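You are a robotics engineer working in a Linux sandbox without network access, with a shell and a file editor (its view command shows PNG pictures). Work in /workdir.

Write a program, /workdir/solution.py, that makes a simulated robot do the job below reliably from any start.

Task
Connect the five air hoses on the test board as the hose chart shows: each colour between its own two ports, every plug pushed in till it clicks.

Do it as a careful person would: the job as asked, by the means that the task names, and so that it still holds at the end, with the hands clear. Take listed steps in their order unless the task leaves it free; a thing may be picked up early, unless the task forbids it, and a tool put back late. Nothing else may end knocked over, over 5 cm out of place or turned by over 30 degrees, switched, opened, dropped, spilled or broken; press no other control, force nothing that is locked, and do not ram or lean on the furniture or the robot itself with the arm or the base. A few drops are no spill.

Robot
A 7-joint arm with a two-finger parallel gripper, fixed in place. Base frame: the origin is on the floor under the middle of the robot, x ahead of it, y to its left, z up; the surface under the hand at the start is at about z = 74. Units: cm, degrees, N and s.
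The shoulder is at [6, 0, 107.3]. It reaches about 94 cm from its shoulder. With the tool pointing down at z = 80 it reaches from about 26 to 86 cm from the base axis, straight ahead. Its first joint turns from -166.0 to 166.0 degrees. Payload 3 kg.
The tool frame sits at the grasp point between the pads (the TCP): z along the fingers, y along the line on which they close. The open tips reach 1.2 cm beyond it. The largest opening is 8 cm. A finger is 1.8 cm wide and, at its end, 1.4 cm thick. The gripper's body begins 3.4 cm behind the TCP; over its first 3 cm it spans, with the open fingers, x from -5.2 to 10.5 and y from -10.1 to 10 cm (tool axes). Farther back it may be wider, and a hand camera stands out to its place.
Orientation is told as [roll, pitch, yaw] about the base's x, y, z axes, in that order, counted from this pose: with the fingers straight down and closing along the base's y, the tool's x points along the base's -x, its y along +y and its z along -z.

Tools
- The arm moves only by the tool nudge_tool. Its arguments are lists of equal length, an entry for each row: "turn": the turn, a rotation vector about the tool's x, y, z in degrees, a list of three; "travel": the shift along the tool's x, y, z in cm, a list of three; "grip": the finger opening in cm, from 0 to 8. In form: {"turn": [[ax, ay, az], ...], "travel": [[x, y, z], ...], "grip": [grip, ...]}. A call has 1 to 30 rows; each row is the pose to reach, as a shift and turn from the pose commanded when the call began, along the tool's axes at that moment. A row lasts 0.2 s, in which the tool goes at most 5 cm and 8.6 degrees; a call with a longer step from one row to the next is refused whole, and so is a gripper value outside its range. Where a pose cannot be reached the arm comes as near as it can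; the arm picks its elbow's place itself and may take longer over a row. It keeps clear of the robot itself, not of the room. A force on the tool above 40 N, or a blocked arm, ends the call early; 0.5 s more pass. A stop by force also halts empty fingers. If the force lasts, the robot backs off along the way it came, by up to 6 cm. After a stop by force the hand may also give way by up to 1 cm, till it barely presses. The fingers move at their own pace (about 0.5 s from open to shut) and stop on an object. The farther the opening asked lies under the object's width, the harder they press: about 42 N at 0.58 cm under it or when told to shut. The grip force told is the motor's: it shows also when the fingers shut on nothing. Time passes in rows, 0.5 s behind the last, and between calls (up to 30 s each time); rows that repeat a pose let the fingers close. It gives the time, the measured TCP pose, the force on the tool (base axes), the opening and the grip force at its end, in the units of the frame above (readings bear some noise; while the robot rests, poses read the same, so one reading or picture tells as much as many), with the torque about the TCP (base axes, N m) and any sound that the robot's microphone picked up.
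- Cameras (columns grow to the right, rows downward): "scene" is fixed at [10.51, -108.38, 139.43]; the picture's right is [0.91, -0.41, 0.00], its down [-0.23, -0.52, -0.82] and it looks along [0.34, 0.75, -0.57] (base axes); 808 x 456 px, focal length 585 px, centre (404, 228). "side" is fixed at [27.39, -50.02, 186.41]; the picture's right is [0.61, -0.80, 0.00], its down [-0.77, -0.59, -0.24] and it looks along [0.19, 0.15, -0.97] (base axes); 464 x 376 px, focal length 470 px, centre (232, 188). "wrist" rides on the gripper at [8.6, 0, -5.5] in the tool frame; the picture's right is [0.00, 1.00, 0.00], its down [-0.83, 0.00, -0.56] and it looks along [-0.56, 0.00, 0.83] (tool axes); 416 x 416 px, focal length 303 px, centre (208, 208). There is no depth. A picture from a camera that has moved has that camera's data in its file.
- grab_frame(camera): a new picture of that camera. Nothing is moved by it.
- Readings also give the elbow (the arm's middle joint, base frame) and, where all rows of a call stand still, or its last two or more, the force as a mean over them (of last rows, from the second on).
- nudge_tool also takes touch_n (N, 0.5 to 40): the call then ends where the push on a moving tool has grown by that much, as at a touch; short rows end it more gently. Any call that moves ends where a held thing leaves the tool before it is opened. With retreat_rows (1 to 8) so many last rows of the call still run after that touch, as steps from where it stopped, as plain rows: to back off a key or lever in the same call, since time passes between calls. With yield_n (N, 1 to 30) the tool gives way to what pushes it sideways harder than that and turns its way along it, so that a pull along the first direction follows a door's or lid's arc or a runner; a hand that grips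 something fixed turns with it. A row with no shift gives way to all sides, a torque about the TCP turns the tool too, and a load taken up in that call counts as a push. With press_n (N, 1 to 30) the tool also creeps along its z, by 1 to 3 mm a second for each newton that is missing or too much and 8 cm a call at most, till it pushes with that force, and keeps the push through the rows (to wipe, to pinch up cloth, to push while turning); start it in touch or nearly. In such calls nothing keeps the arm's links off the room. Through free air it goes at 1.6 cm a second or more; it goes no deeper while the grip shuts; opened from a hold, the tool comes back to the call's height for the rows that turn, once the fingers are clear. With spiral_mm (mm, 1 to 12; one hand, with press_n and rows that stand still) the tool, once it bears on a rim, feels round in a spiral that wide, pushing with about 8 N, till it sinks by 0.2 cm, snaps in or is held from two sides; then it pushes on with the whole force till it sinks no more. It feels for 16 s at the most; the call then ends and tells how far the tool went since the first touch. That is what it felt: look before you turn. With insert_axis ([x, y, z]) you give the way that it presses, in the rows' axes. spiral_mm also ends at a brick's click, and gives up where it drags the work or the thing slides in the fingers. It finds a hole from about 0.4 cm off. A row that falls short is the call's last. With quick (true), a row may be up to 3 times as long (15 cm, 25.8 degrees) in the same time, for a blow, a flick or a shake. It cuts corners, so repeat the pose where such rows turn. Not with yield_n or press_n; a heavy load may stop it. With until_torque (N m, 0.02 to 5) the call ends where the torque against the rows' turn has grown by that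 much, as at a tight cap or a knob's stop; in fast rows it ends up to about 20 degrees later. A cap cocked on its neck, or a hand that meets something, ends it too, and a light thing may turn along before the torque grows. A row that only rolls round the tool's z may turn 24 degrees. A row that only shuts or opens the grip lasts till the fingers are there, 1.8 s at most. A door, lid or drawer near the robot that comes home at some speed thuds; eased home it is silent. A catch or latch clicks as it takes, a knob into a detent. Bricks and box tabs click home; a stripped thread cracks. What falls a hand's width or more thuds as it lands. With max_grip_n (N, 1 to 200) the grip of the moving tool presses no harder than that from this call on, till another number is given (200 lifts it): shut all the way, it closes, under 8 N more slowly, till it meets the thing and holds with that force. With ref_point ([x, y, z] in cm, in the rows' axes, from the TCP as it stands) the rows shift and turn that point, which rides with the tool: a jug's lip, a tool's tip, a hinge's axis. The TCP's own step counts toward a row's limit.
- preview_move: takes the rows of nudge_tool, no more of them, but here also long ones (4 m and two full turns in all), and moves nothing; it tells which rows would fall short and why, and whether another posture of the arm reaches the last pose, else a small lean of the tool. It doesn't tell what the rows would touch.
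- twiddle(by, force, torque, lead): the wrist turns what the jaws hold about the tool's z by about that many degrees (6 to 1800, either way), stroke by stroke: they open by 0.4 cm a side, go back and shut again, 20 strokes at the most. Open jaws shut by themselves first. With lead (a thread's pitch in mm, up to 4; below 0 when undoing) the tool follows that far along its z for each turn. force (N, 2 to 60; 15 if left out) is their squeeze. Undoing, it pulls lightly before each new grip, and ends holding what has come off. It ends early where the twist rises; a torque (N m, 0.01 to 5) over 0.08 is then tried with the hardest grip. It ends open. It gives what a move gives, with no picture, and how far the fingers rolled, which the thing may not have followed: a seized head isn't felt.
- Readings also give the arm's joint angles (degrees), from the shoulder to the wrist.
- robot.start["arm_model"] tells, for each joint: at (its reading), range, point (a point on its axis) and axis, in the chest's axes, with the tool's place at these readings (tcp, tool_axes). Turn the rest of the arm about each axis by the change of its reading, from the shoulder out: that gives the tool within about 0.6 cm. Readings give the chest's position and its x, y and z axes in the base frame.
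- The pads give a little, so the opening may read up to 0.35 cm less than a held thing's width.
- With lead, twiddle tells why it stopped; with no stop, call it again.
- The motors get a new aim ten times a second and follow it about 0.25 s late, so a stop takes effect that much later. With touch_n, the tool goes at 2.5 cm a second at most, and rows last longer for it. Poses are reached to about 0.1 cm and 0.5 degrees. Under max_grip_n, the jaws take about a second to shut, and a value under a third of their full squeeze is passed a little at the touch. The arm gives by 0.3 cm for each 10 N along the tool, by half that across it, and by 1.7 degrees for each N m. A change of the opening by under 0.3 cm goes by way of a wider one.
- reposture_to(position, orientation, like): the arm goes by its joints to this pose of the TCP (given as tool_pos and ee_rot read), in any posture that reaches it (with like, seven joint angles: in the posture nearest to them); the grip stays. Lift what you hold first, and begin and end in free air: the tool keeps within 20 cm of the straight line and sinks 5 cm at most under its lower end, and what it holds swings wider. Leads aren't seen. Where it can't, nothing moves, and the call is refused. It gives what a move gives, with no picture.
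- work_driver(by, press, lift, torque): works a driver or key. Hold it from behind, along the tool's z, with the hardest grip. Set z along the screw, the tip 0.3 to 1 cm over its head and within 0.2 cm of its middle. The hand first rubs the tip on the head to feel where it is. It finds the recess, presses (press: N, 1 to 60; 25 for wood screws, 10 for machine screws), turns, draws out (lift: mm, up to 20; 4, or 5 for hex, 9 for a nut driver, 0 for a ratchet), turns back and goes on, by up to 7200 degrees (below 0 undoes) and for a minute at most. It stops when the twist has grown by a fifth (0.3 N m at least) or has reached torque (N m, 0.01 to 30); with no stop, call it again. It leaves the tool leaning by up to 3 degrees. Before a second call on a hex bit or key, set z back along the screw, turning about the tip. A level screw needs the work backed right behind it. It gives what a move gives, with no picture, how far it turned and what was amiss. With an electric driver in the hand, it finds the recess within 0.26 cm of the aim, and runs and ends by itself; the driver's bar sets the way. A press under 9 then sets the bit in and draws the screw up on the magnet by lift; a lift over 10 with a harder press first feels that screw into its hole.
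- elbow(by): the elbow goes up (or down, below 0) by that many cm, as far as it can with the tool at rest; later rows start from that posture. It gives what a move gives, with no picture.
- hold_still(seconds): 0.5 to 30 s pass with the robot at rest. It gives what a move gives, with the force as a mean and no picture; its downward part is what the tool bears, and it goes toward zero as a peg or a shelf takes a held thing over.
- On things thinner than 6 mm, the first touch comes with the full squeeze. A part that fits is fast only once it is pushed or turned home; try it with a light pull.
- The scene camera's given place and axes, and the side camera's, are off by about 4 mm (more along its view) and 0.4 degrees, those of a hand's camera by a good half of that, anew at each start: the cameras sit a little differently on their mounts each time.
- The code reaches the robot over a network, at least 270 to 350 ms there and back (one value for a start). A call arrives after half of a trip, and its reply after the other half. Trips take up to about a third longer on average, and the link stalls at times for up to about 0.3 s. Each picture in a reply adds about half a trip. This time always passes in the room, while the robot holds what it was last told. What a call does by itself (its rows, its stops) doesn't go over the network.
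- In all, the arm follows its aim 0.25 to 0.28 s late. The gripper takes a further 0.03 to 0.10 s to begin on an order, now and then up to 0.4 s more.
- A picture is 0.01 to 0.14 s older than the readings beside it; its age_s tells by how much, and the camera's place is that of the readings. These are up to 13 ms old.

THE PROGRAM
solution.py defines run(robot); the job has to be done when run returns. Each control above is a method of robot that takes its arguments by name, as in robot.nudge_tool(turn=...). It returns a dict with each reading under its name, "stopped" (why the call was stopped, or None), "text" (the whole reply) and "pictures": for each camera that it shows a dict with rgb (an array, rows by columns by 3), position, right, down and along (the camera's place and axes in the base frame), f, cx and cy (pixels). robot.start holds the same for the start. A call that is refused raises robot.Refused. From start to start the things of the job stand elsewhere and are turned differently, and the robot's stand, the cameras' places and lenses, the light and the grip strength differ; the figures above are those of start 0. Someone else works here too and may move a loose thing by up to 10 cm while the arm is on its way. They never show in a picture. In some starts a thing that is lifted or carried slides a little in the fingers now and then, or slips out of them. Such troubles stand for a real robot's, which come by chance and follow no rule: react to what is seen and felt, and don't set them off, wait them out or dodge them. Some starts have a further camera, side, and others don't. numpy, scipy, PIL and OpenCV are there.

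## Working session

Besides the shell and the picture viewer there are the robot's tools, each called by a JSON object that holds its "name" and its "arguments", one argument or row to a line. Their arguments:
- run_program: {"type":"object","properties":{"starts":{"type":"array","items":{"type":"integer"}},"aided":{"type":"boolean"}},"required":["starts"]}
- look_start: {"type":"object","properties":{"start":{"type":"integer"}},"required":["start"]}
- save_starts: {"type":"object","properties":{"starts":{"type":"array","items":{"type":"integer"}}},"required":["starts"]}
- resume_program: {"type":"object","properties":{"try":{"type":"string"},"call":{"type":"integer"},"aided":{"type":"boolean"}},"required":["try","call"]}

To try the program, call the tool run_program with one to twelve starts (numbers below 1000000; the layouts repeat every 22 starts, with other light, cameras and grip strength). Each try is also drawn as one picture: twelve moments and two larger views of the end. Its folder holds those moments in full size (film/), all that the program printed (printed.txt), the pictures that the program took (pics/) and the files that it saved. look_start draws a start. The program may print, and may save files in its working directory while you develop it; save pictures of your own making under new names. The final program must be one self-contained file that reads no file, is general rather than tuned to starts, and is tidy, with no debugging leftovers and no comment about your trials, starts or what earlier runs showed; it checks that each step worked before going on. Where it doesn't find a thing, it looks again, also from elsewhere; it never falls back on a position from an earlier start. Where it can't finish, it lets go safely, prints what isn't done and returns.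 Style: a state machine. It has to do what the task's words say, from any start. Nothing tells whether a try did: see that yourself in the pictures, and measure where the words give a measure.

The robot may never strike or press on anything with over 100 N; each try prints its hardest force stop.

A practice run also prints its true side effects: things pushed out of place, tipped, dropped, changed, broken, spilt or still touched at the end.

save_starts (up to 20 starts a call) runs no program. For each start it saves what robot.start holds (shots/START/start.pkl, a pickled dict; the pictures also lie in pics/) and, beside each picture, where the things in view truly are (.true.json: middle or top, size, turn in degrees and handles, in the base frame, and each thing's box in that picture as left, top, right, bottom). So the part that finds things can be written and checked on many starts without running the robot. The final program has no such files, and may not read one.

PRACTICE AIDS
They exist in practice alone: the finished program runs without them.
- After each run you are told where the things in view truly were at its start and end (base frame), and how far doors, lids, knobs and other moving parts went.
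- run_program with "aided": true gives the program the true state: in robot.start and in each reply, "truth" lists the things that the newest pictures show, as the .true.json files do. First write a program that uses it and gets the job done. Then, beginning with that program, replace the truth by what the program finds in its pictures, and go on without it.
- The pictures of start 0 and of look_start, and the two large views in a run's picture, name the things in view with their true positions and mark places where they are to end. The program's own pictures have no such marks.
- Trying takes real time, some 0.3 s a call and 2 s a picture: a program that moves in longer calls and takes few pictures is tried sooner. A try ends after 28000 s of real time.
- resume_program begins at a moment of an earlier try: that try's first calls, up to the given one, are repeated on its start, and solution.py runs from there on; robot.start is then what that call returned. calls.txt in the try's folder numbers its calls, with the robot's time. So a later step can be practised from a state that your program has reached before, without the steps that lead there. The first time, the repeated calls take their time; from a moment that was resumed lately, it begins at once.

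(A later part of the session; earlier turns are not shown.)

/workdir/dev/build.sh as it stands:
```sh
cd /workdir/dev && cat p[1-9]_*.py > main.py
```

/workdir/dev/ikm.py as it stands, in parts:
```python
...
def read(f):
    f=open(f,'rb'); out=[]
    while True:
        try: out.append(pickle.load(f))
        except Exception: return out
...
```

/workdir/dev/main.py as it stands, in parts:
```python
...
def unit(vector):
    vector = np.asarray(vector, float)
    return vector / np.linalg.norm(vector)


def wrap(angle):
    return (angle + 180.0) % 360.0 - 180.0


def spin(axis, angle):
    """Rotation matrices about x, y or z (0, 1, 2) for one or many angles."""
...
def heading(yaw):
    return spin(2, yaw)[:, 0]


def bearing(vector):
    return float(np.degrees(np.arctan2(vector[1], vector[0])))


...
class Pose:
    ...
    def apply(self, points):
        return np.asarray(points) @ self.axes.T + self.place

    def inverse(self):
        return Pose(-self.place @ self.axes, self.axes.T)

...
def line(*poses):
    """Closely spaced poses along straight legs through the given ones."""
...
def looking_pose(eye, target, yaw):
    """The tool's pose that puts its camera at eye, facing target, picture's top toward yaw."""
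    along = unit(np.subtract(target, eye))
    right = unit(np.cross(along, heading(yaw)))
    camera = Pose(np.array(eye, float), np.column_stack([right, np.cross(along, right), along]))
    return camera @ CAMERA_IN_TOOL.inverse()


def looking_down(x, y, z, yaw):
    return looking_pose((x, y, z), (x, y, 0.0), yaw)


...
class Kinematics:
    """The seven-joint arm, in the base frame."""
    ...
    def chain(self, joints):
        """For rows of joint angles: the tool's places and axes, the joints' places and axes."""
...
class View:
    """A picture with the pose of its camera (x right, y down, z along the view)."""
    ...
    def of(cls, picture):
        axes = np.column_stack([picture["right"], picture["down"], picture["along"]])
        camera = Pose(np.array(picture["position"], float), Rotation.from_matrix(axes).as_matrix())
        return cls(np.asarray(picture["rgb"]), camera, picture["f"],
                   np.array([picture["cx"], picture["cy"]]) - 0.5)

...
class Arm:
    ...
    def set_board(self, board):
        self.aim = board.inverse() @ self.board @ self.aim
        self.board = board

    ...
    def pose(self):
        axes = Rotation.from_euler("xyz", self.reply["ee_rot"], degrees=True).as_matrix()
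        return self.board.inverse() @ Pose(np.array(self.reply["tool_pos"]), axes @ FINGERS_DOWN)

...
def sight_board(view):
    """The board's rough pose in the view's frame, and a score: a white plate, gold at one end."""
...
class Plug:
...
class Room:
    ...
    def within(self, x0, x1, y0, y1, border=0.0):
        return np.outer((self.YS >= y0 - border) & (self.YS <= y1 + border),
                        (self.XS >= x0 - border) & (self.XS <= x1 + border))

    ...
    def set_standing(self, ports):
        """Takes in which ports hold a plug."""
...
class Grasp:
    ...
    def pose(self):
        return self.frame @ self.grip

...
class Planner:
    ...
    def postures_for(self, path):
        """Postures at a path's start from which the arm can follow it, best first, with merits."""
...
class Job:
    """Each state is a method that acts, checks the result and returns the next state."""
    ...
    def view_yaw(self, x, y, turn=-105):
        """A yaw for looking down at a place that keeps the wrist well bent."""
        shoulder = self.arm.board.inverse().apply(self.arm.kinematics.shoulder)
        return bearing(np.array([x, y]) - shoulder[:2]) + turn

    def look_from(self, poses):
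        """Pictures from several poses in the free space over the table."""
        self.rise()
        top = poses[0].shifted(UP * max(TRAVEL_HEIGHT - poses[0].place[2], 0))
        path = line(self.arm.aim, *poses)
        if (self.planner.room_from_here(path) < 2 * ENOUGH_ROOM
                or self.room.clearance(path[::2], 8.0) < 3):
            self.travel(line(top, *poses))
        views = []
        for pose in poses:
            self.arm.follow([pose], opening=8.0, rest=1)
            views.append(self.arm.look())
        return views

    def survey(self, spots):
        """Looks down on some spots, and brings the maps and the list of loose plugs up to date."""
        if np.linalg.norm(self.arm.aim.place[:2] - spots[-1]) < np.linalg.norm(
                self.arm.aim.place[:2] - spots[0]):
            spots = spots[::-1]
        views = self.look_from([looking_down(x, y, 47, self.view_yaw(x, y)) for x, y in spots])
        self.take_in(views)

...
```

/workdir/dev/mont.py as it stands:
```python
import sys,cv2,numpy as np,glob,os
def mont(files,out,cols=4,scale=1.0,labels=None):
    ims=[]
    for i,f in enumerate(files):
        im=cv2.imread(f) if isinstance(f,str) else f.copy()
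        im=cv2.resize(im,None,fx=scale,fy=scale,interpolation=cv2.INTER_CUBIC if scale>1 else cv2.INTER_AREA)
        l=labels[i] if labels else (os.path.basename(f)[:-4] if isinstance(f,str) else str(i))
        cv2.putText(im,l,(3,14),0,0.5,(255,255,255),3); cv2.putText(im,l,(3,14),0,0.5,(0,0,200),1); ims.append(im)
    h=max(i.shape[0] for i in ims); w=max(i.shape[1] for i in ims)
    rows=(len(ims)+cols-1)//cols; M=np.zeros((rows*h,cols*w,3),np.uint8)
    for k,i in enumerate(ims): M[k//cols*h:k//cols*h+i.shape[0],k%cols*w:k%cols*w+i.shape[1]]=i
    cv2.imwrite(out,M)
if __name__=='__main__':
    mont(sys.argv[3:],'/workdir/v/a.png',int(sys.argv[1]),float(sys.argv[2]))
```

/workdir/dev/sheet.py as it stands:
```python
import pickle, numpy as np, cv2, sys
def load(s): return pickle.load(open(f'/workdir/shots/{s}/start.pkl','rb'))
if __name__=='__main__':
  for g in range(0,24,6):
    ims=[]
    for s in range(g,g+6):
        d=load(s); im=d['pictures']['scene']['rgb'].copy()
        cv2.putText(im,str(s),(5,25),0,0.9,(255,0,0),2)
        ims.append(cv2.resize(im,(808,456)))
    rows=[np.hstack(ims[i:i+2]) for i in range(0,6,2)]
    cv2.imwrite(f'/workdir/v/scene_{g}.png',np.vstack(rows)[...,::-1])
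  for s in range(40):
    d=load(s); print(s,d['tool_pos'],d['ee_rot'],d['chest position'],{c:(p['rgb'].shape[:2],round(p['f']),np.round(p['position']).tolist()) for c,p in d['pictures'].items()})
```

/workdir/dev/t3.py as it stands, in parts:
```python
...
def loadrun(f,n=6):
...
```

{"name": "run_program", "arguments": {
  "starts": [22,23,24,25,26,27,28,29,30,31,32],
  "aided": true
}}

```text
start 22: the program ran to its end; ended at 4 s after 2 calls; force stops 0; side effects: none; picture: runs/015_start22/film.png
truly, at the start (base frame, cm): blue air hose middle [51.7, -51.4, 74.4]; blue hose plug middle [51.0, -34.0, 74.6], turned 2.0 degrees; blue hose plug middle [52.4, -68.8, 74.6], turned 2.0 degrees; blue air hose middle [55.5, -7.2, 74.4]; blue hose plug middle [55.5, 10.2, 74.6], turned 0.0 degrees; blue hose plug middle [55.5, -24.6, 74.6], turned 0.0 degrees; red air hose middle [56.4, -54.5, 74.4]; red hose plug middle [56.4, -37.1, 74.6], turned 0.0 degrees; red hose plug middle [56.4, -71.9, 74.6], turned 0.0 degrees; yellow air hose middle [49.3, -5.3, 74.4]; yellow hose plug middle [49.1, 12.1, 74.6], turned 1.0 degrees; yellow hose plug middle [49.5, -22.7, 74.6], turned 1.0 degrees; green air hose middle [62.4, -5.8, 74.4]; green hose plug middle [63.6, 11.5, 74.6], turned -4.0 degrees; green hose plug middle [61.3, -23.2, 74.6], turned -4.0 degrees; hose chart middle [78.9, -33.7, 87.3], turned -74.0 degrees
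truly, at the end (base frame, cm): blue air hose middle [51.7, -51.4, 74.4]; blue hose plug middle [51.0, -34.0, 74.6], turned 2.0 degrees; blue hose plug middle [52.4, -68.8, 74.6], turned 2.0 degrees; blue air hose middle [55.5, -7.2, 74.4]; blue hose plug middle [55.5, 10.2, 74.6], turned 0.0 degrees; blue hose plug middle [55.5, -24.6, 74.6], turned 0.0 degrees; red air hose middle [56.4, -54.5, 74.4]; red hose plug middle [56.4, -37.1, 74.6], turned 0.0 degrees; red hose plug middle [56.4, -71.9, 74.6], turned 0.0 degrees; yellow air hose middle [49.3, -5.3, 74.4]; yellow hose plug middle [49.1, 12.1, 74.6], turned 1.0 degrees; yellow hose plug middle [49.5, -22.7, 74.6], turned 1.0 degrees; green air hose middle [62.4, -5.8, 74.4]; green hose plug middle [63.6, 11.5, 74.6], turned -4.0 degrees; green hose plug middle [61.3, -23.2, 74.6], turned -4.0 degrees
board: found no way for the arm

start 23: the program ran to its end; ended at 22 s after 13 calls; force stops 0; side effects: none; picture: runs/015_start23/film.png
truly, at the start (base frame, cm): blue air hose middle [64.2, 20.4, 74.4]; blue hose plug middle [53.2, 33.9, 74.6], turned 39.0 degrees; blue hose plug middle [75.2, 7.0, 74.6], turned 39.0 degrees; blue air hose middle [36.6, 57.7, 74.5]; blue hose plug middle [30.2, 73.4, 74.7], turned 7.0 degrees; blue hose plug middle [47.3, 44.1, 74.6], turned 46.0 degrees; red air hose middle [69.0, 29.1, 74.4]; red hose plug middle [54.9, 39.2, 74.6], turned 55.0 degrees; red hose plug middle [83.2, 19.0, 74.6], turned 55.0 degrees; yellow air hose middle [27.9, 58.6, 74.4]; yellow hose plug middle [15.1, 70.4, 74.6], turned 52.0 degrees; yellow hose plug middle [39.2, 45.4, 74.6], turned 37.0 degrees; green air hose middle [38.4, 60.1, 74.3]; green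 hose plug middle [26.6, 72.9, 74.7], turned 47.0 degrees; green hose plug middle [50.2, 47.3, 74.6], turned 43.0 degrees
truly, at the end (base frame, cm): blue air hose middle [64.2, 20.4, 74.4]; blue hose plug middle [53.2, 33.9, 74.6], turned 39.0 degrees; blue hose plug middle [75.2, 7.0, 74.6], turned 39.0 degrees; blue air hose middle [36.6, 57.7, 74.5]; blue hose plug middle [30.2, 73.4, 74.7], turned 7.0 degrees; blue hose plug middle [47.3, 44.1, 74.6], turned 46.0 degrees; red air hose middle [69.0, 29.1, 74.4]; red hose plug middle [54.9, 39.2, 74.6], turned 55.0 degrees; red hose plug middle [83.2, 19.0, 74.6], turned 55.0 degrees; yellow air hose middle [27.9, 58.6, 74.4]; yellow hose plug middle [15.1, 70.4, 74.6], turned 52.0 degrees; yellow hose plug middle [39.2, 45.4, 74.6], turned 37.0 degrees; green air hose middle [38.4, 60.1, 74.3]; green hose plug middle [26.6, 72.9, 74.7], turned 47.0 degrees; green hose plug middle [50.2, 47.3, 74.6], turned 43.0 degrees

start 24: the program ran to its end; ended at 21 s after 13 calls; force stops 0; side effects: none; picture: runs/015_start24/film.png
truly, at the start (base frame, cm): blue air hose middle [47.1, -42.4, 74.4]; blue hose plug middle [50.8, -25.4, 74.6], turned -12.0 degrees; blue hose plug middle [43.4, -59.4, 74.6], turned -12.0 degrees; blue air hose middle [56.9, 3.2, 74.6]; blue hose plug middle [54.1, 19.9, 74.6], turned 0.0 degrees; blue hose plug middle [65.6, -11.5, 74.7], turned 42.0 degrees; red air hose middle [56.7, -43.3, 74.4]; red hose plug middle [58.1, -26.0, 74.6], turned -4.0 degrees; red hose plug middle [55.4, -60.7, 74.6], turned -4.0 degrees; yellow air hose middle [52.3, -2.5, 74.4]; yellow hose plug middle [49.1, 14.6, 74.6], turned 10.0 degrees; yellow hose plug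 middle [55.0, -19.7, 74.6], turned 7.0 degrees; green air hose middle [58.9, 7.0, 74.3]; green hose plug middle [58.5, 24.4, 74.6], turned 0.0 degrees; green hose plug middle [58.8, -10.4, 74.7], turned -4.0 degrees; hose chart middle [77.1, -13.3, 87.3], turned -104.0 degrees
truly, at the end (base frame, cm): blue air hose middle [47.1, -42.4, 74.4]; blue hose plug middle [50.8, -25.4, 74.6], turned -12.0 degrees; blue hose plug middle [43.4, -59.4, 74.6], turned -12.0 degrees; blue air hose middle [56.9, 3.2, 74.6]; blue hose plug middle [54.1, 19.9, 74.6], turned 0.0 degrees; blue hose plug middle [65.6, -11.5, 74.7], turned 42.0 degrees; red air hose middle [56.7, -43.3, 74.4]; red hose plug middle [58.1, -26.0, 74.6], turned -4.0 degrees; red hose plug middle [55.4, -60.7, 74.6], turned -4.0 degrees; yellow air hose middle [52.3, -2.5, 74.4]; yellow hose plug middle [49.1, 14.6, 74.6], turned 10.0 degrees; yellow hose plug middle [55.0, -19.7, 74.6], turned 7.0 degrees; green air hose middle [58.9, 7.0, 74.3]; green hose plug middle [58.5, 24.4, 74.6], turned 0.0 degrees; green hose plug middle [58.8, -10.4, 74.7], turned -4.0 degrees

start 25: the program ran to its end; ended at 6 s after 2 calls; force stops 0; side effects: none; picture: runs/015_start25/film.png
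truly, at the start (base frame, cm): blue air hose middle [51.3, 33.2, 74.4]; blue hose plug middle [38.8, 45.2, 74.6], turned 46.0 degrees; blue hose plug middle [63.9, 21.2, 74.6], turned 46.0 degrees; blue air hose middle [26.4, 66.3, 74.4]; blue hose plug middle [14.1, 78.6, 74.6], turned 45.0 degrees; blue hose plug middle [38.7, 54.1, 74.6], turned 45.0 degrees; red air hose middle [60.6, 36.2, 74.4]; red hose plug middle [45.7, 45.2, 74.6], turned 59.0 degrees; red hose plug middle [75.5, 27.2, 74.6], turned 59.0 degrees; yellow air hose middle [36.7, 60.1, 74.4]; yellow hose plug middle [23.4, 71.2, 74.6], turned 50.0 degrees; yellow hose plug middle [50.1, 49.0, 74.6], turned 50.0 degrees; green air hose middle [31.6, 70.8, 74.4]; green hose plug middle [18.9, 82.6, 74.6], turned 47.0 degrees; green hose plug middle [44.4, 59.0, 74.6], turned 47.0 degrees
truly, at the end (base frame, cm): blue air hose middle [51.3, 33.2, 74.4]; blue hose plug middle [38.8, 45.2, 74.6], turned 46.0 degrees; blue hose plug middle [63.9, 21.2, 74.6], turned 46.0 degrees; blue air hose middle [26.4, 66.3, 74.4]; blue hose plug middle [14.1, 78.6, 74.6], turned 45.0 degrees; blue hose plug middle [38.7, 54.1, 74.6], turned 45.0 degrees; red air hose middle [60.6, 36.2, 74.4]; red hose plug middle [45.7, 45.2, 74.6], turned 59.0 degrees; red hose plug middle [75.5, 27.2, 74.6], turned 59.0 degrees; yellow air hose middle [36.7, 60.1, 74.4]; yellow hose plug middle [23.4, 71.2, 74.6], turned 50.0 degrees; yellow hose plug middle [50.1, 49.0, 74.6], turned 50.0 degrees; green air hose middle [31.6, 70.8, 74.4]; green hose plug middle [18.9, 82.6, 74.6], turned 47.0 degrees; green hose plug middle [44.4, 59.0, 74.6], turned 47.0 degrees
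board: found no way for the arm

start 26: the program ran to its end; ended at 4 s after 1 calls; force stops 0; side effects: none; picture: runs/015_start26/film.png
truly, at the start (base frame, cm): blue air hose middle [75.5, 3.9, 74.4]; blue hose plug middle [66.1, 18.6, 74.6], turned 33.0 degrees; blue hose plug middle [84.8, -10.8, 74.6], turned 33.0 degrees; blue air hose middle [47.2, 44.7, 74.4]; blue hose plug middle [34.9, 57.1, 74.6], turned 45.0 degrees; blue hose plug middle [59.5, 32.4, 74.6], turned 45.0 degrees; red air hose middle [84.0, 7.0, 74.4]; red hose plug middle [74.9, 21.9, 74.6], turned 32.0 degrees; red hose plug middle [93.1, -7.8, 74.6], turned 32.0 degrees; yellow air hose middle [40.0, 40.3, 74.4]; yellow hose plug middle [25.2, 49.4, 74.6], turned 58.0 degrees; yellow hose plug middle [54.9, 31.2, 74.6], turned 58.0 degrees; green air hose middle [49.0, 50.6, 74.4]; green hose plug middle [37.7, 63.8, 74.6], turned 40.0 degrees; green hose plug middle [60.2, 37.3, 74.6], turned 40.0 degrees
truly, at the end (base frame, cm): blue air hose middle [75.5, 3.9, 74.4]; blue hose plug middle [66.1, 18.6, 74.6], turned 33.0 degrees; blue hose plug middle [84.8, -10.8, 74.6], turned 33.0 degrees; blue air hose middle [47.2, 44.7, 74.4]; blue hose plug middle [34.9, 57.1, 74.6], turned 45.0 degrees; blue hose plug middle [59.5, 32.4, 74.6], turned 45.0 degrees; red air hose middle [84.0, 7.0, 74.4]; red hose plug middle [74.9, 21.9, 74.6], turned 32.0 degrees; red hose plug middle [93.1, -7.8, 74.6], turned 32.0 degrees; yellow air hose middle [40.0, 40.3, 74.4]; yellow hose plug middle [25.2, 49.4, 74.6], turned 58.0 degrees; yellow hose plug middle [54.9, 31.2, 74.6], turned 58.0 degrees; green air hose middle [49.0, 50.6, 74.4]; green hose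 plug middle [37.7, 63.8, 74.6], turned 40.0 degrees; green hose plug middle [60.2, 37.3, 74.6], turned 40.0 degrees
board: found no way for the arm

start 27: the program ran to its end; ended at 23 s after 13 calls; force stops 0; side effects: none; picture: runs/015_start27/film.png
truly, at the start (base frame, cm): blue air hose middle [46.7, 55.1, 74.4]; blue hose plug middle [29.3, 55.2, 74.6], turned 90.0 degrees; blue hose plug middle [64.1, 55.0, 74.6], turned 90.0 degrees; blue air hose middle [-4.3, 58.2, 74.4]; blue hose plug middle [-21.7, 58.5, 74.6], turned 89.0 degrees; blue hose plug middle [13.1, 57.9, 74.6], turned 89.0 degrees; red air hose middle [39.0, 60.1, 74.4]; red hose plug middle [21.6, 60.0, 74.6], turned 90.0 degrees; red hose plug middle [56.4, 60.2, 74.6], turned 90.0 degrees; yellow air hose middle [3.3, 54.2, 74.4]; yellow hose plug middle [-14.0, 52.6, 74.6], turned 95.0 degrees; yellow hose plug middle [20.6, 55.7, 74.6], turned 95.0 degrees; green air hose middle [9.1, 64.9, 74.4]; green hose plug middle [-8.2, 65.5, 74.6], turned 88.0 degrees; green hose plug middle [26.5, 64.3, 74.6], turned 88.0 degrees
truly, at the end (base frame, cm): blue air hose middle [46.7, 55.1, 74.4]; blue hose plug middle [29.3, 55.2, 74.6], turned 90.0 degrees; blue hose plug middle [64.1, 55.0, 74.6], turned 90.0 degrees; blue air hose middle [-4.3, 58.2, 74.4]; blue hose plug middle [-21.7, 58.5, 74.6], turned 89.0 degrees; blue hose plug middle [13.1, 57.9, 74.6], turned 89.0 degrees; red air hose middle [39.0, 60.1, 74.4]; red hose plug middle [21.6, 60.0, 74.6], turned 90.0 degrees; red hose plug middle [56.4, 60.2, 74.6], turned 90.0 degrees; yellow air hose middle [3.3, 54.2, 74.4]; yellow hose plug middle [-14.0, 52.6, 74.6], turned 95.0 degrees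; yellow hose plug middle [20.6, 55.7, 74.6], turned 95.0 degrees; green air hose middle [9.1, 64.9, 74.4]; green hose plug middle [-8.2, 65.5, 74.6], turned 88.0 degrees; green hose plug middle [26.5, 64.3, 74.6], turned 88.0 degrees

start 28: the program ran to its end; ended at 20 s after 12 calls; force stops 0; side effects: none; picture: runs/015_start28/film.png
truly, at the start (base frame, cm): blue air hose middle [67.5, 15.5, 74.4]; blue hose plug middle [57.1, 29.5, 74.6], turned 37.0 degrees; blue hose plug middle [77.9, 1.6, 74.6], turned 37.0 degrees; blue air hose middle [38.6, 52.0, 74.4]; blue hose plug middle [26.4, 64.4, 74.6], turned 45.0 degrees; blue hose plug middle [50.8, 39.6, 74.6], turned 45.0 degrees; red air hose middle [74.7, 23.4, 74.4]; red hose plug middle [62.1, 35.3, 74.6], turned 47.0 degrees; red hose plug middle [87.4, 11.5, 74.6], turned 47.0 degrees; yellow air hose middle [32.6, 50.1, 74.4]; yellow hose plug middle [19.8, 62.0, 74.6], turned 47.0 degrees; yellow hose plug middle [45.3, 38.3, 74.6], turned 47.0 degrees; green air hose middle [44.6, 56.2, 74.4]; green hose plug middle [35.0, 70.7, 74.6], turned 34.0 degrees; green hose plug middle [54.3, 41.7, 74.6], turned 34.0 degrees
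truly, at the end (base frame, cm): blue air hose middle [67.5, 15.5, 74.4]; blue hose plug middle [57.1, 29.5, 74.6], turned 37.0 degrees; blue hose plug middle [77.9, 1.6, 74.6], turned 37.0 degrees; blue air hose middle [38.6, 52.0, 74.4]; blue hose plug middle [26.4, 64.4, 74.6], turned 45.0 degrees; blue hose plug middle [50.8, 39.6, 74.6], turned 45.0 degrees; red air hose middle [74.7, 23.4, 74.4]; red hose plug middle [62.1, 35.3, 74.6], turned 47.0 degrees; red hose plug middle [87.4, 11.5, 74.6], turned 47.0 degrees; yellow air hose middle [32.6, 50.1, 74.4]; yellow hose plug middle [19.8, 62.0, 74.6], turned 47.0 degrees; yellow hose plug middle [45.3, 38.3, 74.6], turned 47.0 degrees; green air hose middle [44.6, 56.2, 74.4]; green hose plug middle [35.0, 70.7, 74.6], turned 34.0 degrees; green hose plug middle [54.3, 41.7, 74.6], turned 34.0 degrees

start 29: the program ran to its end; ended at 23 s after 13 calls; force stops 0; side effects: none; picture: runs/015_start29/film.png
truly, at the start (base frame, cm): blue air hose middle [51.4, -45.5, 74.4]; blue hose plug middle [50.9, -28.1, 74.6], turned 2.0 degrees; blue hose plug middle [52.0, -62.9, 74.6], turned 2.0 degrees; blue air hose middle [57.7, -8.8, 74.4]; blue hose plug middle [55.7, 8.5, 74.6], turned 7.0 degrees; blue hose plug middle [59.7, -26.1, 74.6], turned 7.0 degrees; red air hose middle [55.4, -47.1, 74.4]; red hose plug middle [55.3, -29.7, 74.6], turned 0.0 degrees; red hose plug middle [55.5, -64.5, 74.6], turned 0.0 degrees; yellow air hose middle [50.4, -4.5, 74.4]; yellow hose plug middle [49.6, 12.9, 74.6], turned 3.0 degrees; yellow hose plug middle [51.3, -21.9, 74.6], turned 3.0 degrees; green air hose middle [59.2, 5.1, 74.4]; green hose plug middle [58.5, 22.5, 74.6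], turned 2.0 degrees; green hose plug middle [60.0, -12.3, 74.6], turned 2.0 degrees; hose chart middle [75.6, -13.2, 87.3], turned -84.0 degrees
truly, at the end (base frame, cm): blue air hose middle [51.4, -45.5, 74.4]; blue hose plug middle [50.9, -28.1, 74.6], turned 2.0 degrees; blue hose plug middle [52.0, -62.9, 74.6], turned 2.0 degrees; blue air hose middle [57.7, -8.8, 74.4]; blue hose plug middle [55.7, 8.5, 74.6], turned 7.0 degrees; blue hose plug middle [59.7, -26.1, 74.6], turned 7.0 degrees; red air hose middle [55.4, -47.1, 74.4]; red hose plug middle [55.3, -29.7, 74.6], turned 0.0 degrees; red hose plug middle [55.5, -64.5, 74.6], turned 0.0 degrees; yellow air hose middle [50.4, -4.5, 74.4]; yellow hose plug middle [49.6, 12.9, 74.6], turned 3.0 degrees; yellow hose plug middle [51.3, -21.9, 74.6], turned 3.0 degrees; green air hose middle [59.2, 5.1, 74.4]; green hose plug middle [58.5, 22.5, 74.6], turned 2.0 degrees; green hose plug middle [60.0, -12.3, 74.6], turned 2.0 degrees; hose chart middle [75.6, -13.2, 87.3], turned -84.0 degrees

start 30: the program ran to its end; ended at 4 s after 1 calls; force stops 0; side effects: none; picture: runs/015_start30/film.png
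truly, at the start (base frame, cm): blue air hose middle [49.9, 53.3, 74.4]; blue hose plug middle [32.8, 56.0, 74.6], turned 83.0 degrees; blue hose plug middle [66.9, 49.2, 74.6], turned 73.0 degrees; blue air hose middle [6.4, 61.0, 74.4]; blue hose plug middle [-11.0, 61.0, 74.6], turned 90.0 degrees; blue hose plug middle [23.9, 61.0, 74.6], turned 90.0 degrees; red air hose middle [61.0, 54.5, 74.4]; red hose plug middle [44.1, 58.9, 74.6], turned 75.0 degrees; red hose plug middle [77.8, 49.9, 74.6], turned 75.0 degrees; yellow air hose middle [9.2, 56.9, 74.4]; yellow hose plug middle [-8.2, 56.6, 74.6], turned 91.0 degrees; yellow hose plug middle [26.6, 57.2, 74.6], turned 91.0 degrees; green air hose middle [5.3, 65.4, 74.4]; green hose plug middle [-12.1, 66.2, 74.6], turned 87.0 degrees; green hose plug middle [22.6, 64.6, 74.6], turned 87.0 degrees
truly, at the end (base frame, cm): blue air hose middle [49.9, 53.3, 74.4]; blue hose plug middle [32.8, 56.0, 74.6], turned 83.0 degrees; blue hose plug middle [66.9, 49.2, 74.6], turned 73.0 degrees; blue air hose middle [6.4, 61.0, 74.4]; blue hose plug middle [-11.0, 61.0, 74.6], turned 90.0 degrees; blue hose plug middle [23.9, 61.0, 74.6], turned 90.0 degrees; red air hose middle [61.0, 54.5, 74.4]; red hose plug middle [44.1, 58.9, 74.6], turned 75.0 degrees; red hose plug middle [77.8, 49.9, 74.6], turned 75.0 degrees; yellow air hose middle [9.2, 56.9, 74.4]; yellow hose plug middle [-8.2, 56.6, 74.6], turned 91.0 degrees; yellow hose plug middle [26.6, 57.2, 74.6], turned 91.0 degrees; green air hose middle [5.3, 65.4, 74.4]; green hose plug middle [-12.1, 66.2, 74.6], turned 87.0 degrees; green hose plug middle [22.6, 64.6, 74.6], turned 87.0 degrees
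board: found no way for the arm

start 31: the program ran to its end; ended at 23 s after 13 calls; force stops 0; side effects: none; picture: runs/015_start31/film.png
truly, at the start (base frame, cm): blue air hose middle [67.8, 29.7, 74.5]; blue hose plug middle [51.3, 32.2, 74.7], turned 93.0 degrees; blue hose plug middle [82.7, 21.2, 74.6], turned 51.0 degrees; blue air hose middle [29.0, 62.7, 74.4]; blue hose plug middle [16.2, 74.4, 74.6], turned 48.0 degrees; blue hose plug middle [41.9, 51.0, 74.6], turned 48.0 degrees; red air hose middle [63.5, 30.1, 74.4]; red hose plug middle [50.1, 41.0, 74.6], turned 56.0 degrees; red hose plug middle [75.7, 17.7, 74.6], turned 42.0 degrees; yellow air hose middle [29.8, 55.6, 74.4]; yellow hose plug middle [17.1, 67.5, 74.6], turned 47.0 degrees; yellow hose plug middle [42.6, 43.8, 74.6], turned 47.0 degrees; green air hose middle [44.9, 56.6, 74.4]; green hose plug middle [34.1, 70.3, 74.6], turned 39.0 degrees; green hose plug middle [55.7, 43.0, 74.6], turned 39.0 degrees
truly, at the end (base frame, cm): blue air hose middle [67.8, 29.7, 74.5]; blue hose plug middle [51.3, 32.2, 74.7], turned 93.0 degrees; blue hose plug middle [82.7, 21.2, 74.6], turned 51.0 degrees; blue air hose middle [29.0, 62.7, 74.4]; blue hose plug middle [16.2, 74.4, 74.6], turned 48.0 degrees; blue hose plug middle [41.9, 51.0, 74.6], turned 48.0 degrees; red air hose middle [63.5, 30.1, 74.4]; red hose plug middle [50.1, 41.0, 74.6], turned 56.0 degrees; red hose plug middle [75.7, 17.7, 74.6], turned 42.0 degrees; yellow air hose middle [29.8, 55.6, 74.4]; yellow hose plug middle [17.1, 67.5, 74.6], turned 47.0 degrees; yellow hose plug middle [42.6, 43.8, 74.6], turned 47.0 degrees; green air hose middle [44.9, 56.6, 74.4]; green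 hose plug middle [34.1, 70.3, 74.6], turned 39.0 degrees; green hose plug middle [55.7, 43.0, 74.6], turned 39.0 degrees

start 32: the program ran to its end; ended at 5 s after 2 calls; force stops 0; side effects: none; picture: runs/015_start32/film.png
truly, at the start (base frame, cm): blue air hose middle [56.3, 53.8, 74.4]; blue hose plug middle [39.3, 57.2, 74.6], turned 79.0 degrees; blue hose plug middle [73.4, 50.5, 74.6], turned 79.0 degrees; blue air hose middle [8.0, 60.2, 74.4]; blue hose plug middle [-9.3, 59.6, 74.6], turned 92.0 degrees; blue hose plug middle [25.4, 60.7, 74.7], turned 86.0 degrees; red air hose middle [52.7, 64.4, 74.4]; red hose plug middle [35.7, 68.0, 74.6], turned 78.0 degrees; red hose plug middle [69.7, 60.8, 74.6], turned 78.0 degrees; yellow air hose middle [14.8, 59.3, 74.4]; yellow hose plug middle [-2.3, 55.8, 74.6], turned 101.0 degrees; yellow hose plug middle [31.8, 63.0, 74.6], turned 102.0 degrees; green air hose middle [7.0, 69.6, 74.4]; green hose plug middle [-9.8, 74.3, 74.6], turned 74.0 degrees; green hose plug middle [23.7, 64.9, 74.6], turned 74.0 degrees
truly, at the end (base frame, cm): blue air hose middle [56.3, 53.8, 74.4]; blue hose plug middle [39.3, 57.2, 74.6], turned 79.0 degrees; blue hose plug middle [73.4, 50.5, 74.6], turned 79.0 degrees; blue air hose middle [8.0, 60.2, 74.4]; blue hose plug middle [-9.3, 59.6, 74.6], turned 92.0 degrees; blue hose plug middle [25.4, 60.7, 74.7], turned 86.0 degrees; red air hose middle [52.7, 64.4, 74.4]; red hose plug middle [35.7, 68.0, 74.6], turned 78.0 degrees; red hose plug middle [69.7, 60.8, 74.6], turned 78.0 degrees; yellow air hose middle [14.8, 59.3, 74.4]; yellow hose plug middle [-2.3, 55.8, 74.6], turned 101.0 degrees; yellow hose plug middle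 [31.8, 63.0, 74.6], turned 102.0 degrees; green air hose middle [7.0, 69.6, 74.4]; green hose plug middle [-9.8, 74.3, 74.6], turned 74.0 degrees; green hose plug middle [23.7, 64.9, 74.6], turned 74.0 degrees
board: found no way for the arm
```

```bash
cd /workdir/dev; cat ../runs/015_start22/log.txt ../runs/015_start26/log.txt ../runs/015_start30/log.txt | cut -c1-200; python - <<'E'
from t3 import *
np.set_printoptions(suppress=True,precision=1,linewidth=160)
L,R,V,board,m,info=loadrun('/workdir/runs/014_start11/rec.pkl'); K=Kinematics(L[0][2]); B=board.inverse()
for n in (203,206,207,208):
    o=L[n][2]; q=np.array(o['joint angles']); t,a,p,d=K.chain(q[None]); print(n,L[n][0],q,'tool',B.apply(t[0]),'elbow',B.apply(p[0,3]),'wrist',B.apply(p[0,4]),'j7',B.apply(p[0,6]))
from sheet import load
for s in range(40):
    S=pickle.load(open('/workdir/shots/%d/start.pkl'%s,'rb'))
    b,sc=sight_board(View.of(S['pictures']['scene'])); K=Kinematics(S)
    print(s,'sh',b.inverse().apply(K.shoulder),'yaw',round(bearing(b.axes[:,0])),'tool',b.inverse().apply(S['tool_pos']),np.array(S['joint angles']).round(), round(float(sc),2)) if s<12 or 22<=s<27 else 0
E
```

```text
[0] == find_board 0.0 None
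[2] SETBACK found no way for the arm
[0] == find_board 0.0 None
[1] SETBACK found no way for the arm
[0] == find_board 0.0 None
[1] SETBACK found no way for the arm
203 nudge_tool [ 31.   57.6 -62.8 135.7  11.5  16.2  85.4] tool [  5.3 -14.9   8.9] elbow [-2.1 33.  47.1] wrist [ 4.   2.7 22.8] j7 [11.7 -1.4 23.3]
206 nudge_tool [ 30.7  60.7 -61.3 134.8  12.4  15.4  87.4] tool [  5.4 -14.9   7.5] elbow [-1.5 33.4 45.3] wrist [ 4.1  2.9 21.1] j7 [11.9 -1.1 21.4]
207 nudge_tool [ 30.7  60.7 -61.3 134.9  12.5  15.4  87.4] tool [  5.3 -14.9   7.4] elbow [-1.5 33.4 45.3] wrist [ 4.1  2.9 21.1] j7 [11.9 -1.1 21.4]
208 nudge_tool [ 40.2  57.2 -68.  137.4  11.6  21.9  87.2] tool [  6.8 -11.8  11.8] elbow [-4.  36.9 47.9] wrist [ 5.6  6.1 25.5] j7 [13.4  2.  25.8]
0 sh [-30.   31.   33.3] yaw 0 tool [-2.5 12.8 31.3] [-26. -39.  -7. 158.  -5.  62. -29.] 1.54
1 sh [-41.7  -0.7  33.3] yaw 45 tool [ -8.  -33.   35.7] [  0. -15.   1. 131.   0.  64.   1.] 1.56
2 sh [-31.   21.   33.3] yaw 0 tool [14.2 40.1 36.1] [ 22. -11.   1. 126.   0.  64.  23.] 1.52
3 sh [-42.4 -11.3  33.3] yaw 45 tool [ -5.9 -35.9  32.6] [ 11. -18.   0. 139.   0.  59.  11.] 1.49
4 sh [-42.4  19.8  33.3] yaw 45 tool [-12.8 -11.   30.8] [ -0. -19.  -1. 143.  -0.  56.  -1.] 1.57
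5 sh [-42.   18.   33.3] yaw 90 tool [ 0.4 24.9 30. ] [ 51. -26.  46. 142.  22.  58.  82.] 1.44
6 sh [-41.7   9.2  33.3] yaw 45 tool [-12.9 -29.2  29.3] [ 13. -10. -20. 135.  -4.  54.  -5.] 1.42
7 sh [-30.   25.   33.3] yaw 0 tool [10.4 44.  36.8] [ 25. -19.   0. 134.   0.  66.  25.] 1.63
8 sh [-42.   24.   33.3] yaw 90 tool [ 5.3 40.7 34.3] [ 80.  -9.  28. 126.   5.  62. 106.] 1.43
9 sh [-43.1   2.1  33.3] yaw 45 tool [-0.4 26.1 33.7] [ 74. -10.   0. 129.   0.  61.  74.] 1.49
10 sh [-41.   27.   33.3] yaw 90 tool [-11.2 -12.4  34.5] [ 35. -10.   2. 128.   0.  62.  37.] 1.37
11 sh [-31.   25.   33.3] yaw 0 tool [ -0.7 -16.6  28.8] [-52.  -3.  -2. 129.  -0.  54. -54.] 1.12
22 sh [-31.   31.   33.3] yaw 0 tool [ 8.5 14.1 31.8] [ -3. -21. -19. 141.  -8.  58. -17.] 1.38
23 sh [-41.    1.4  33.3] yaw 45 tool [ -4.4 -26.9  32.5] [  7. -14.   0. 135.   0.  59.   7.] 1.37
24 sh [-31.   21.   33.3] yaw 0 tool [ 5.5 14.1 30. ] [-10. -29.  -1. 153.  -0.  57. -10.] 1.54
25 sh [-42.4 -12.7  33.3] yaw 45 tool [  1.5 -14.4  35.4] [ 42. -20.   1. 136.   0.  64.  43.] 1.44
26 sh [-43.8  21.2  33.3] yaw 45 tool [ 3.1 32.8 36.5] [ 59. -12.   0. 128.   0.  65.  59.] 1.53
```

```bash
cd /workdir/dev; cat lay.py sheet.py k3.py; cat > lays.py <<'E'
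"""layout table (board frame) from the saved starts' truth"""
import pickle,json,glob,os
from main import *
def build():
    out={}
    for s in range(40):
        S=pickle.load(open('/workdir/shots/%d/start.pkl'%s,'rb'))
        b,sc=sight_board(View.of(S['pictures']['scene']))
        d=out.setdefault(s%22,dict(boards=[],things={},start={k:v for k,v in S.items() if k!='pictures'}))
        d['boards'].append(b)
        for f in glob.glob('/workdir/shots/%d/**/*.true.json'%s,recursive=True):
            J=json.load(open(f)); J=J if isinstance(J,list) else J.get('things',J.get('truth'))
            for t in J: d['things'][(t['name'],)+tuple(np.round(t['centre'][:2]))]=t
    return out
if __name__=='__main__':
    o=build(); pickle.dump(o,open('lays.pkl','wb'))
    for k,d in o.items(): print(k,len(d['boards']),len(d['things']),end=' | ')
E
ls ../shots/0 ../shots/0/pics; head -c 700 ../shots/0/pics/*scene.true.json
```

```text
import pickle,json,numpy as np,cv2
from sheet import load
from mont import mont
B=pickle.load(open('boards.pkl','rb'))
ims=[]
for s in range(22):
    p=load(s)['pictures']['scene']; b=B[s]; c,sn=np.cos(np.radians(b[3])),np.sin(np.radians(b[3]))
    k=3.2
    X,Y=np.meshgrid(np.arange(-20,55,1/k),np.arange(60,-60,-1/k))
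    P=np.stack([b[1]+c*X-sn*Y,b[2]+sn*X+c*Y,np.full_like(X,74.5)],-1)-p['position']; d=np.maximum(P@p['along'],1e-3)
    u=(P@p['right']/d*p['f']+p['cx']-.5).astype('f4'); v=(P@p['down']/d*p['f']+p['cy']-.5).astype('f4')
    im=cv2.remap(p['rgb'],u,v,cv2.INTER_LINEAR)[...,::-1].copy()
    d=np.array([6-b[1],-b[2]]); sh=np.array([c*d[0]+sn*d[1],-sn*d[0]+c*d[1]])
    for r in (60,70,80): cv2.circle(im,(int((sh[0]+20)*k),int((60-sh[1])*k)),int(r*k),(255,255,255),1)
    ims.append(im)
mont(ims,'../v/a.png',8,1)
import pickle, numpy as np, cv2, sys
def load(s): return pickle.load(open(f'/workdir/shots/{s}/start.pkl','rb'))
if __name__=='__main__':
  for g in range(0,24,6):
    ims=[]
    for s in range(g,g+6):
        d=load(s); im=d['pictures']['scene']['rgb'].copy()
        cv2.putText(im,str(s),(5,25),0,0.9,(255,0,0),2)
        ims.append(cv2.resize(im,(808,456)))
    rows=[np.hstack(ims[i:i+2]) for i in range(0,6,2)]
    cv2.imwrite(f'/workdir/v/scene_{g}.png',np.vstack(rows)[...,::-1])
  for s in range(40):
    d=load(s); print(s,d['tool_pos'],d['ee_rot'],d['chest position'],{c:(p['rgb'].shape[:2],round(p['f']),np.round(p['position']).tolist()) for c,p in d['pictures'].items()})
import pickle
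from kin0 import *
B=pickle.load(open('boards.pkl','rb'))
def key(s,X,Y,Z,w,pitch,th=40):
    b=B[s]; c=np.array([b[1],b[2],74.])+Rz(np.radians(b[3]))@np.array([X,Y,Z]); h=hdir(w+b[3]); be=np.radians(pitch)
    a=h*np.cos(be)-UP*np.sin(be); n=UP*np.cos(be)+h*np.sin(be)
    return c+n*0.92-a*0.2,tool(a,n,th)
def best(p,R,br):
    Q=ik(p,R,4)
    if len(Q): Q=Q[(Q[:,6]<-45)==br]
    if len(Q): Q=Q[[fk(q)[2][3][2]>112 for q in Q]] 
    return margin(Q).max() if len(Q) else -1
if __name__=='__main__':
  sh={}
  for s in range(22):
    b=B[s]; sh[s]=(Rz(np.radians(-b[3]))@np.array([6-b[1],-b[2],0]))[:2].round()
  print({k:(tuple(v),B[k][3]) for k,v in sh.items()})
  H=range(-130,111,10)
  S=[max(sh,key=lambda s:sh[s][1]),min((s for s in sh if sh[s][0]>-36),key=lambda s:sh[s][1]),max((s for s in sh if sh[s][0]<-36),key=lambda s:sh[s][1]),min(sh,key=lambda s:sh[s][1])]
  for s in S:
    print('layout',s,sh[s]); print('      ',' '.join('%4d'%h for h in H))
    for k in ('AIR2','LP','UP','AIR1','PB','OUT','IN'):
        x,y,z=PORTS[k]
        print('%-5s '%k,' '.join('%4d'%best(*key(s,x,y,z+2,h,90),True) for h in H),'|',' '.join('%3d'%best(*key(s,x,y,z+2,h,90),False) for h in range(20,121,10)))
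../shots/0:
pics
start.pkl

../shots/0/pics:
000_scene.json
000_scene.png
000_scene.true.json
000_side.json
000_side.png
000_side.true.json
000_wrist.json
000_wrist.png
000_wrist.true.json
{"time_s": 0.0, "things": [{"name": "blue air hose", "centre": [51.7, -51.4, 74.4], "corners": [[51.1, -36.1, 74.6], [51.1, -36.1, 74.6], [52.3, -66.7, 74.6], [52.3, -66.7, 74.6]], "top_z": 74.6, "box": [440, 260, 550, 380]}, {"name": "blue hose plug", "centre": [51.0, -34.0, 74.6], "size": [1.5, 1.3, 4.4], "yaw": 2.0, "tilt": 90, "foot_top_z": [73.7, 75.6], "box": [428, 247, 443, 263]}, {"name": "blue hose plug", "centre": [52.4, -68.8, 74.6], "size": [1.5, 1.3, 4.4], "yaw": 2.0, "tilt": 90, "foot_top_z": [73.7, 75.6], "box": [547, 378, 571, 404]}, {"name": "blue air hose", "centre": [55.5, -7.2, 74.4], "corners": [[55.5, 8.1, 74.6], [55.5, 8.1, 74.6], [55.5, -22.5, 74.6], [55.5, -22.5, 74.
```

```bash
cd /workdir/dev; python - <<'E'
from t3 import *
import main
np.set_printoptions(suppress=True,precision=1,linewidth=160)
class Fake:
    def __init__(s,start): s.start=start
for s in (22,25,26,30,32):
    L=read('/workdir/runs/015_start%d/rec.pkl'%s); J=Job(Fake(L[0][2])); arm=J.arm
    arm.set_board(sight_board(View.of(L[0][2]['pictures']['scene']))[0]); J.room.tall=J.room.within(26,64,-68,68); J.room.set_standing([])
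    arm.reply=L[-1][2]; self=J
    poses=[looking_pose((-2, -2, 37), (0, 0, 5), self.view_yaw(0, 0, -165)),
            looking_pose((-1, 10, 23), (0, 8, 5), self.view_yaw(0, 8, -115)),
            looking_pose((6, -12, 23), (0, -6, 5), self.view_yaw(0, -8, -70)),
            looking_down(14, -24, 47, self.view_yaw(14, -24)),
            looking_down(18, 4, 47, self.view_yaw(18, 4)),
            looking_down(16, 34, 47, self.view_yaw(16, 34))]
    print(s,[l[0] for l in L],arm.pose.place,[len(J.planner.postures_for([p])) for p in poses],[len(J.planner.postures_for(line(*poses[:k]))) for k in range(2,7)],[p.place[2].round() for p in poses])
E
```

```text
22 ['start', 'nudge_tool', 'reposture_to'] [ 8.2  7.6 48.7] [38, 39, 28, 0, 35, 41] [34, 34, 0, 0, 0] [np.float64(28.0), np.float64(14.0), np.float64(15.0), np.float64(38.0), np.float64(38.0), np.float64(38.0)]
25 ['start', 'nudge_tool', 'reposture_to'] [ 4.6  9.1 48.6] [34, 31, 38, 29, 32, 0] [30, 29, 29, 29, 0] [np.float64(28.0), np.float64(13.0), np.float64(16.0), np.float64(38.0), np.float64(38.0), np.float64(38.0)]
26 ['start', 'reposture_to'] [ 7.2  8.4 48.6] [39, 32, 30, 0, 25, 30] [32, 32, 0, 0, 0] [np.float64(28.0), np.float64(14.0), np.float64(15.0), np.float64(38.0), np.float64(38.0), np.float64(38.0)]
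30 ['start', 'reposture_to'] [ 7.5  8.2 48.7] [32, 30, 30, 0, 28, 26] [25, 25, 0, 0, 0] [np.float64(28.0), np.float64(14.0), np.float64(15.0), np.float64(38.0), np.float64(38.0), np.float64(38.0)]
32 ['start', 'nudge_tool', 'reposture_to'] [ 7.5  8.2 48.7] [32, 31, 30, 0, 28, 26] [26, 25, 0, 0, 0] [np.float64(28.0), np.float64(14.0), np.float64(15.0), np.float64(38.0), np.float64(38.0), np.float64(38.0)]
```

```bash
cd /workdir/dev; python - <<'E'
s=open('p7_job.py').read()
s=s.replace('''    def look_from(self, poses):''','''    def viewpoint(self, x, y, height=47.0):
        """A pose from which the camera looks down on a spot, as steeply as the arm's reach allows."""
        shoulder = self.arm.board.inverse().apply(self.arm.kinematics.shoulder)[:2]
        away = np.array([x, y]) - shoulder
        eye = shoulder + unit(away) * np.clip(np.linalg.norm(away), 36, 60)
        return looking_pose((*eye, height), (x, y, 0), self.view_yaw(x, y))

    def look_from(self, poses):''')
s=s.replace("[looking_down(x, y, 47, self.view_yaw(x, y)) for x, y in spots]","[self.viewpoint(*spot) for spot in spots]")
s=s.replace('''            looking_down(14, -24, 47, self.view_yaw(14, -24)),
            looking_down(18, 4, 47, self.view_yaw(18, 4)),
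            looking_down(16, 34, 47, self.view_yaw(16, 34))])''','''            self.viewpoint(14, -26), self.viewpoint(20, 4), self.viewpoint(16, 34)])''')
open('p7_job.py','w').write(s)
E
sh build.sh; python lays.py; python - <<'E'
from t3 import *
import main
class Fake:
    def __init__(s,start): s.start=start
for s in range(22):
    S=pickle.load(open('/workdir/shots/%d/start.pkl'%s,'rb')); J=Job(Fake(S)); arm=J.arm
    arm.set_board(sight_board(View.of(S['pictures']['scene']))[0]); J.room.tall=J.room.within(26,64,-68,68); J.room.set_standing([]); self=J
    poses=[looking_pose((-2, -2, 37), (0, 0, 5), self.view_yaw(0, 0, -165)),
            looking_pose((-1, 10, 23), (0, 8, 5), self.view_yaw(0, 8, -115)),
            looking_pose((6, -12, 23), (0, -6, 5), self.view_yaw(0, -8, -70)),self.viewpoint(14, -26), self.viewpoint(20, 4), self.viewpoint(16, 34)]
    print(s,len(J.planner.postures_for(line(*poses))),end='; ')
E
```

```text
0 2 16 | 1 2 15 | 2 2 16 | 3 2 16 | 4 2 15 | 5 2 15 | 6 2 15 | 7 2 16 | 8 2 15 | 9 2 15 | 10 2 15 | 11 2 15 | 12 2 16 | 13 2 15 | 14 2 15 | 15 2 16 | 16 2 15 | 17 2 15 | 18 1 15 | 19 1 15 | 20 1 15 | 21 1 15 | 0 36; 1 31; 2 41; 3 29; 4 26; 5 21; 6 30; 7 37; 8 22; 9 31; 10 22; 11 38; 12 30; 13 39; 14 22; 15 22; 16 28; 17 30; 18 22; 19 22; 20 21; 21 31; 
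```

```bash
cd /workdir/dev; cat > syn.py <<'E'
"""synthetic Job per layout, from the truth"""
import pickle,main
from main import *
np.set_printoptions(suppress=True,precision=1,linewidth=170)
LAY=pickle.load(open('/workdir/dev/lays.pkl','rb'))
class Fake:
    def __init__(s,start): s.start=start
def make(k):
    d=LAY[k]; J=Job(Fake(d['start'])); b=d['boards']
    board=Pose(np.mean([x.place for x in b],0),spin(2,np.mean([bearing(x.axes[:,0]) for x in b]))); J.arm.set_board(board); B=board.inverse(); room=J.room
    px=lambda q:(int((q[0]+32)*4),int((q[1]+68)*4))
    T=list(d['things'].values()); J.chart=None; J.pairs=[]
    for t in T:
        if 'chart' in t['name']:
            J.chart=B.apply(t['centre']+np.array([[-21,-9.65,0],[21,-9.65,0],[21,9.65,0],[-21,9.65,0]])@spin(2,t['yaw']).T)
            room.tall=cv2.fillConvexPoly(np.zeros(room.tall.shape,'u1'),np.array([px(q) for q in J.chart]),1)>0
        if 'air hose' in t['name']:
            col=t['name'].split()[0]; pair=[]
            for c in (t['corners'][0],t['corners'][2]):
                p=min((u for u in T if u['name']==col+' hose plug'),key=lambda u:np.linalg.norm(np.subtract(u['centre'],c)))
                yaw=p['yaw']+90; yaw+=180*(heading(yaw)@np.subtract(p['centre'],t['centre'])<0)
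                pl=B.apply(p['centre']); pl[2]=.65; pair.append(Plug(col,pl,wrap(yaw-bearing(board.axes[:,0])),0))
            pts=[pair[0].place-2*pair[0].axis,pair[0].place-6*pair[0].axis,B.apply(t['centre']),pair[1].place-6*pair[1].axis,pair[1].place-2*pair[1].axis]
            room.hoses[col]|=cv2.polylines(np.zeros(room.tall.shape,'u1'),[np.array([px(q) for q in pts])],False,1,2)>0
            J.planner.loose+=pair; J.pairs.append(sorted(pair,key=lambda p:-abs(p.place[1])))
    room.supply=cv2.polylines(np.zeros(room.tall.shape,'u1'),[np.array([px(q) for q in [(0,22),(0,30),(1,37),(4,44),(10,49),(20,51)]])],False,1,4)>0
    room.set_standing([]); J.sh=B.apply(J.arm.kinematics.shoulder)
    return J
if __name__=='__main__':
    for k in range(22):
        J=make(k); C=J.chart; near=C[np.argsort(C[:,0])[:2]]
        print('%2d sh(%d,%d) chart'%(k,*J.sh[:2].round()),' '.join('(%d,%d)'%tuple(c[:2].round()) for c in sorted(near,key=lambda c:c[1])),' '.join('%s:%s'%(p[0].colour[0],'/'.join('%d,%d,%d'%(*q.place[:2].round(),q.yaw) for q in p)) for p in sorted(J.pairs,key=lambda p:(p[0].place[1]<0,p[0].colour))))
E
python syn.py
```

```text
 0 sh(-30,31) chart (39,-26) (27,15) b:19,41,90/19,6,-90 g:27,42,86/25,8,-94 y:13,43,91/13,8,-89 b:16,-38,-88/14,-3,92 r:20,-41,-90/20,-6,90Traceback (most recent call last):
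  File "/workdir/dev/syn.py", line 31, in <module>
    J=make(k); C=J.chart; near=C[np.argsort(C[:,0])[:2]]
                                            ~^^^^^
TypeError: 'NoneType' object is not subscriptable
```

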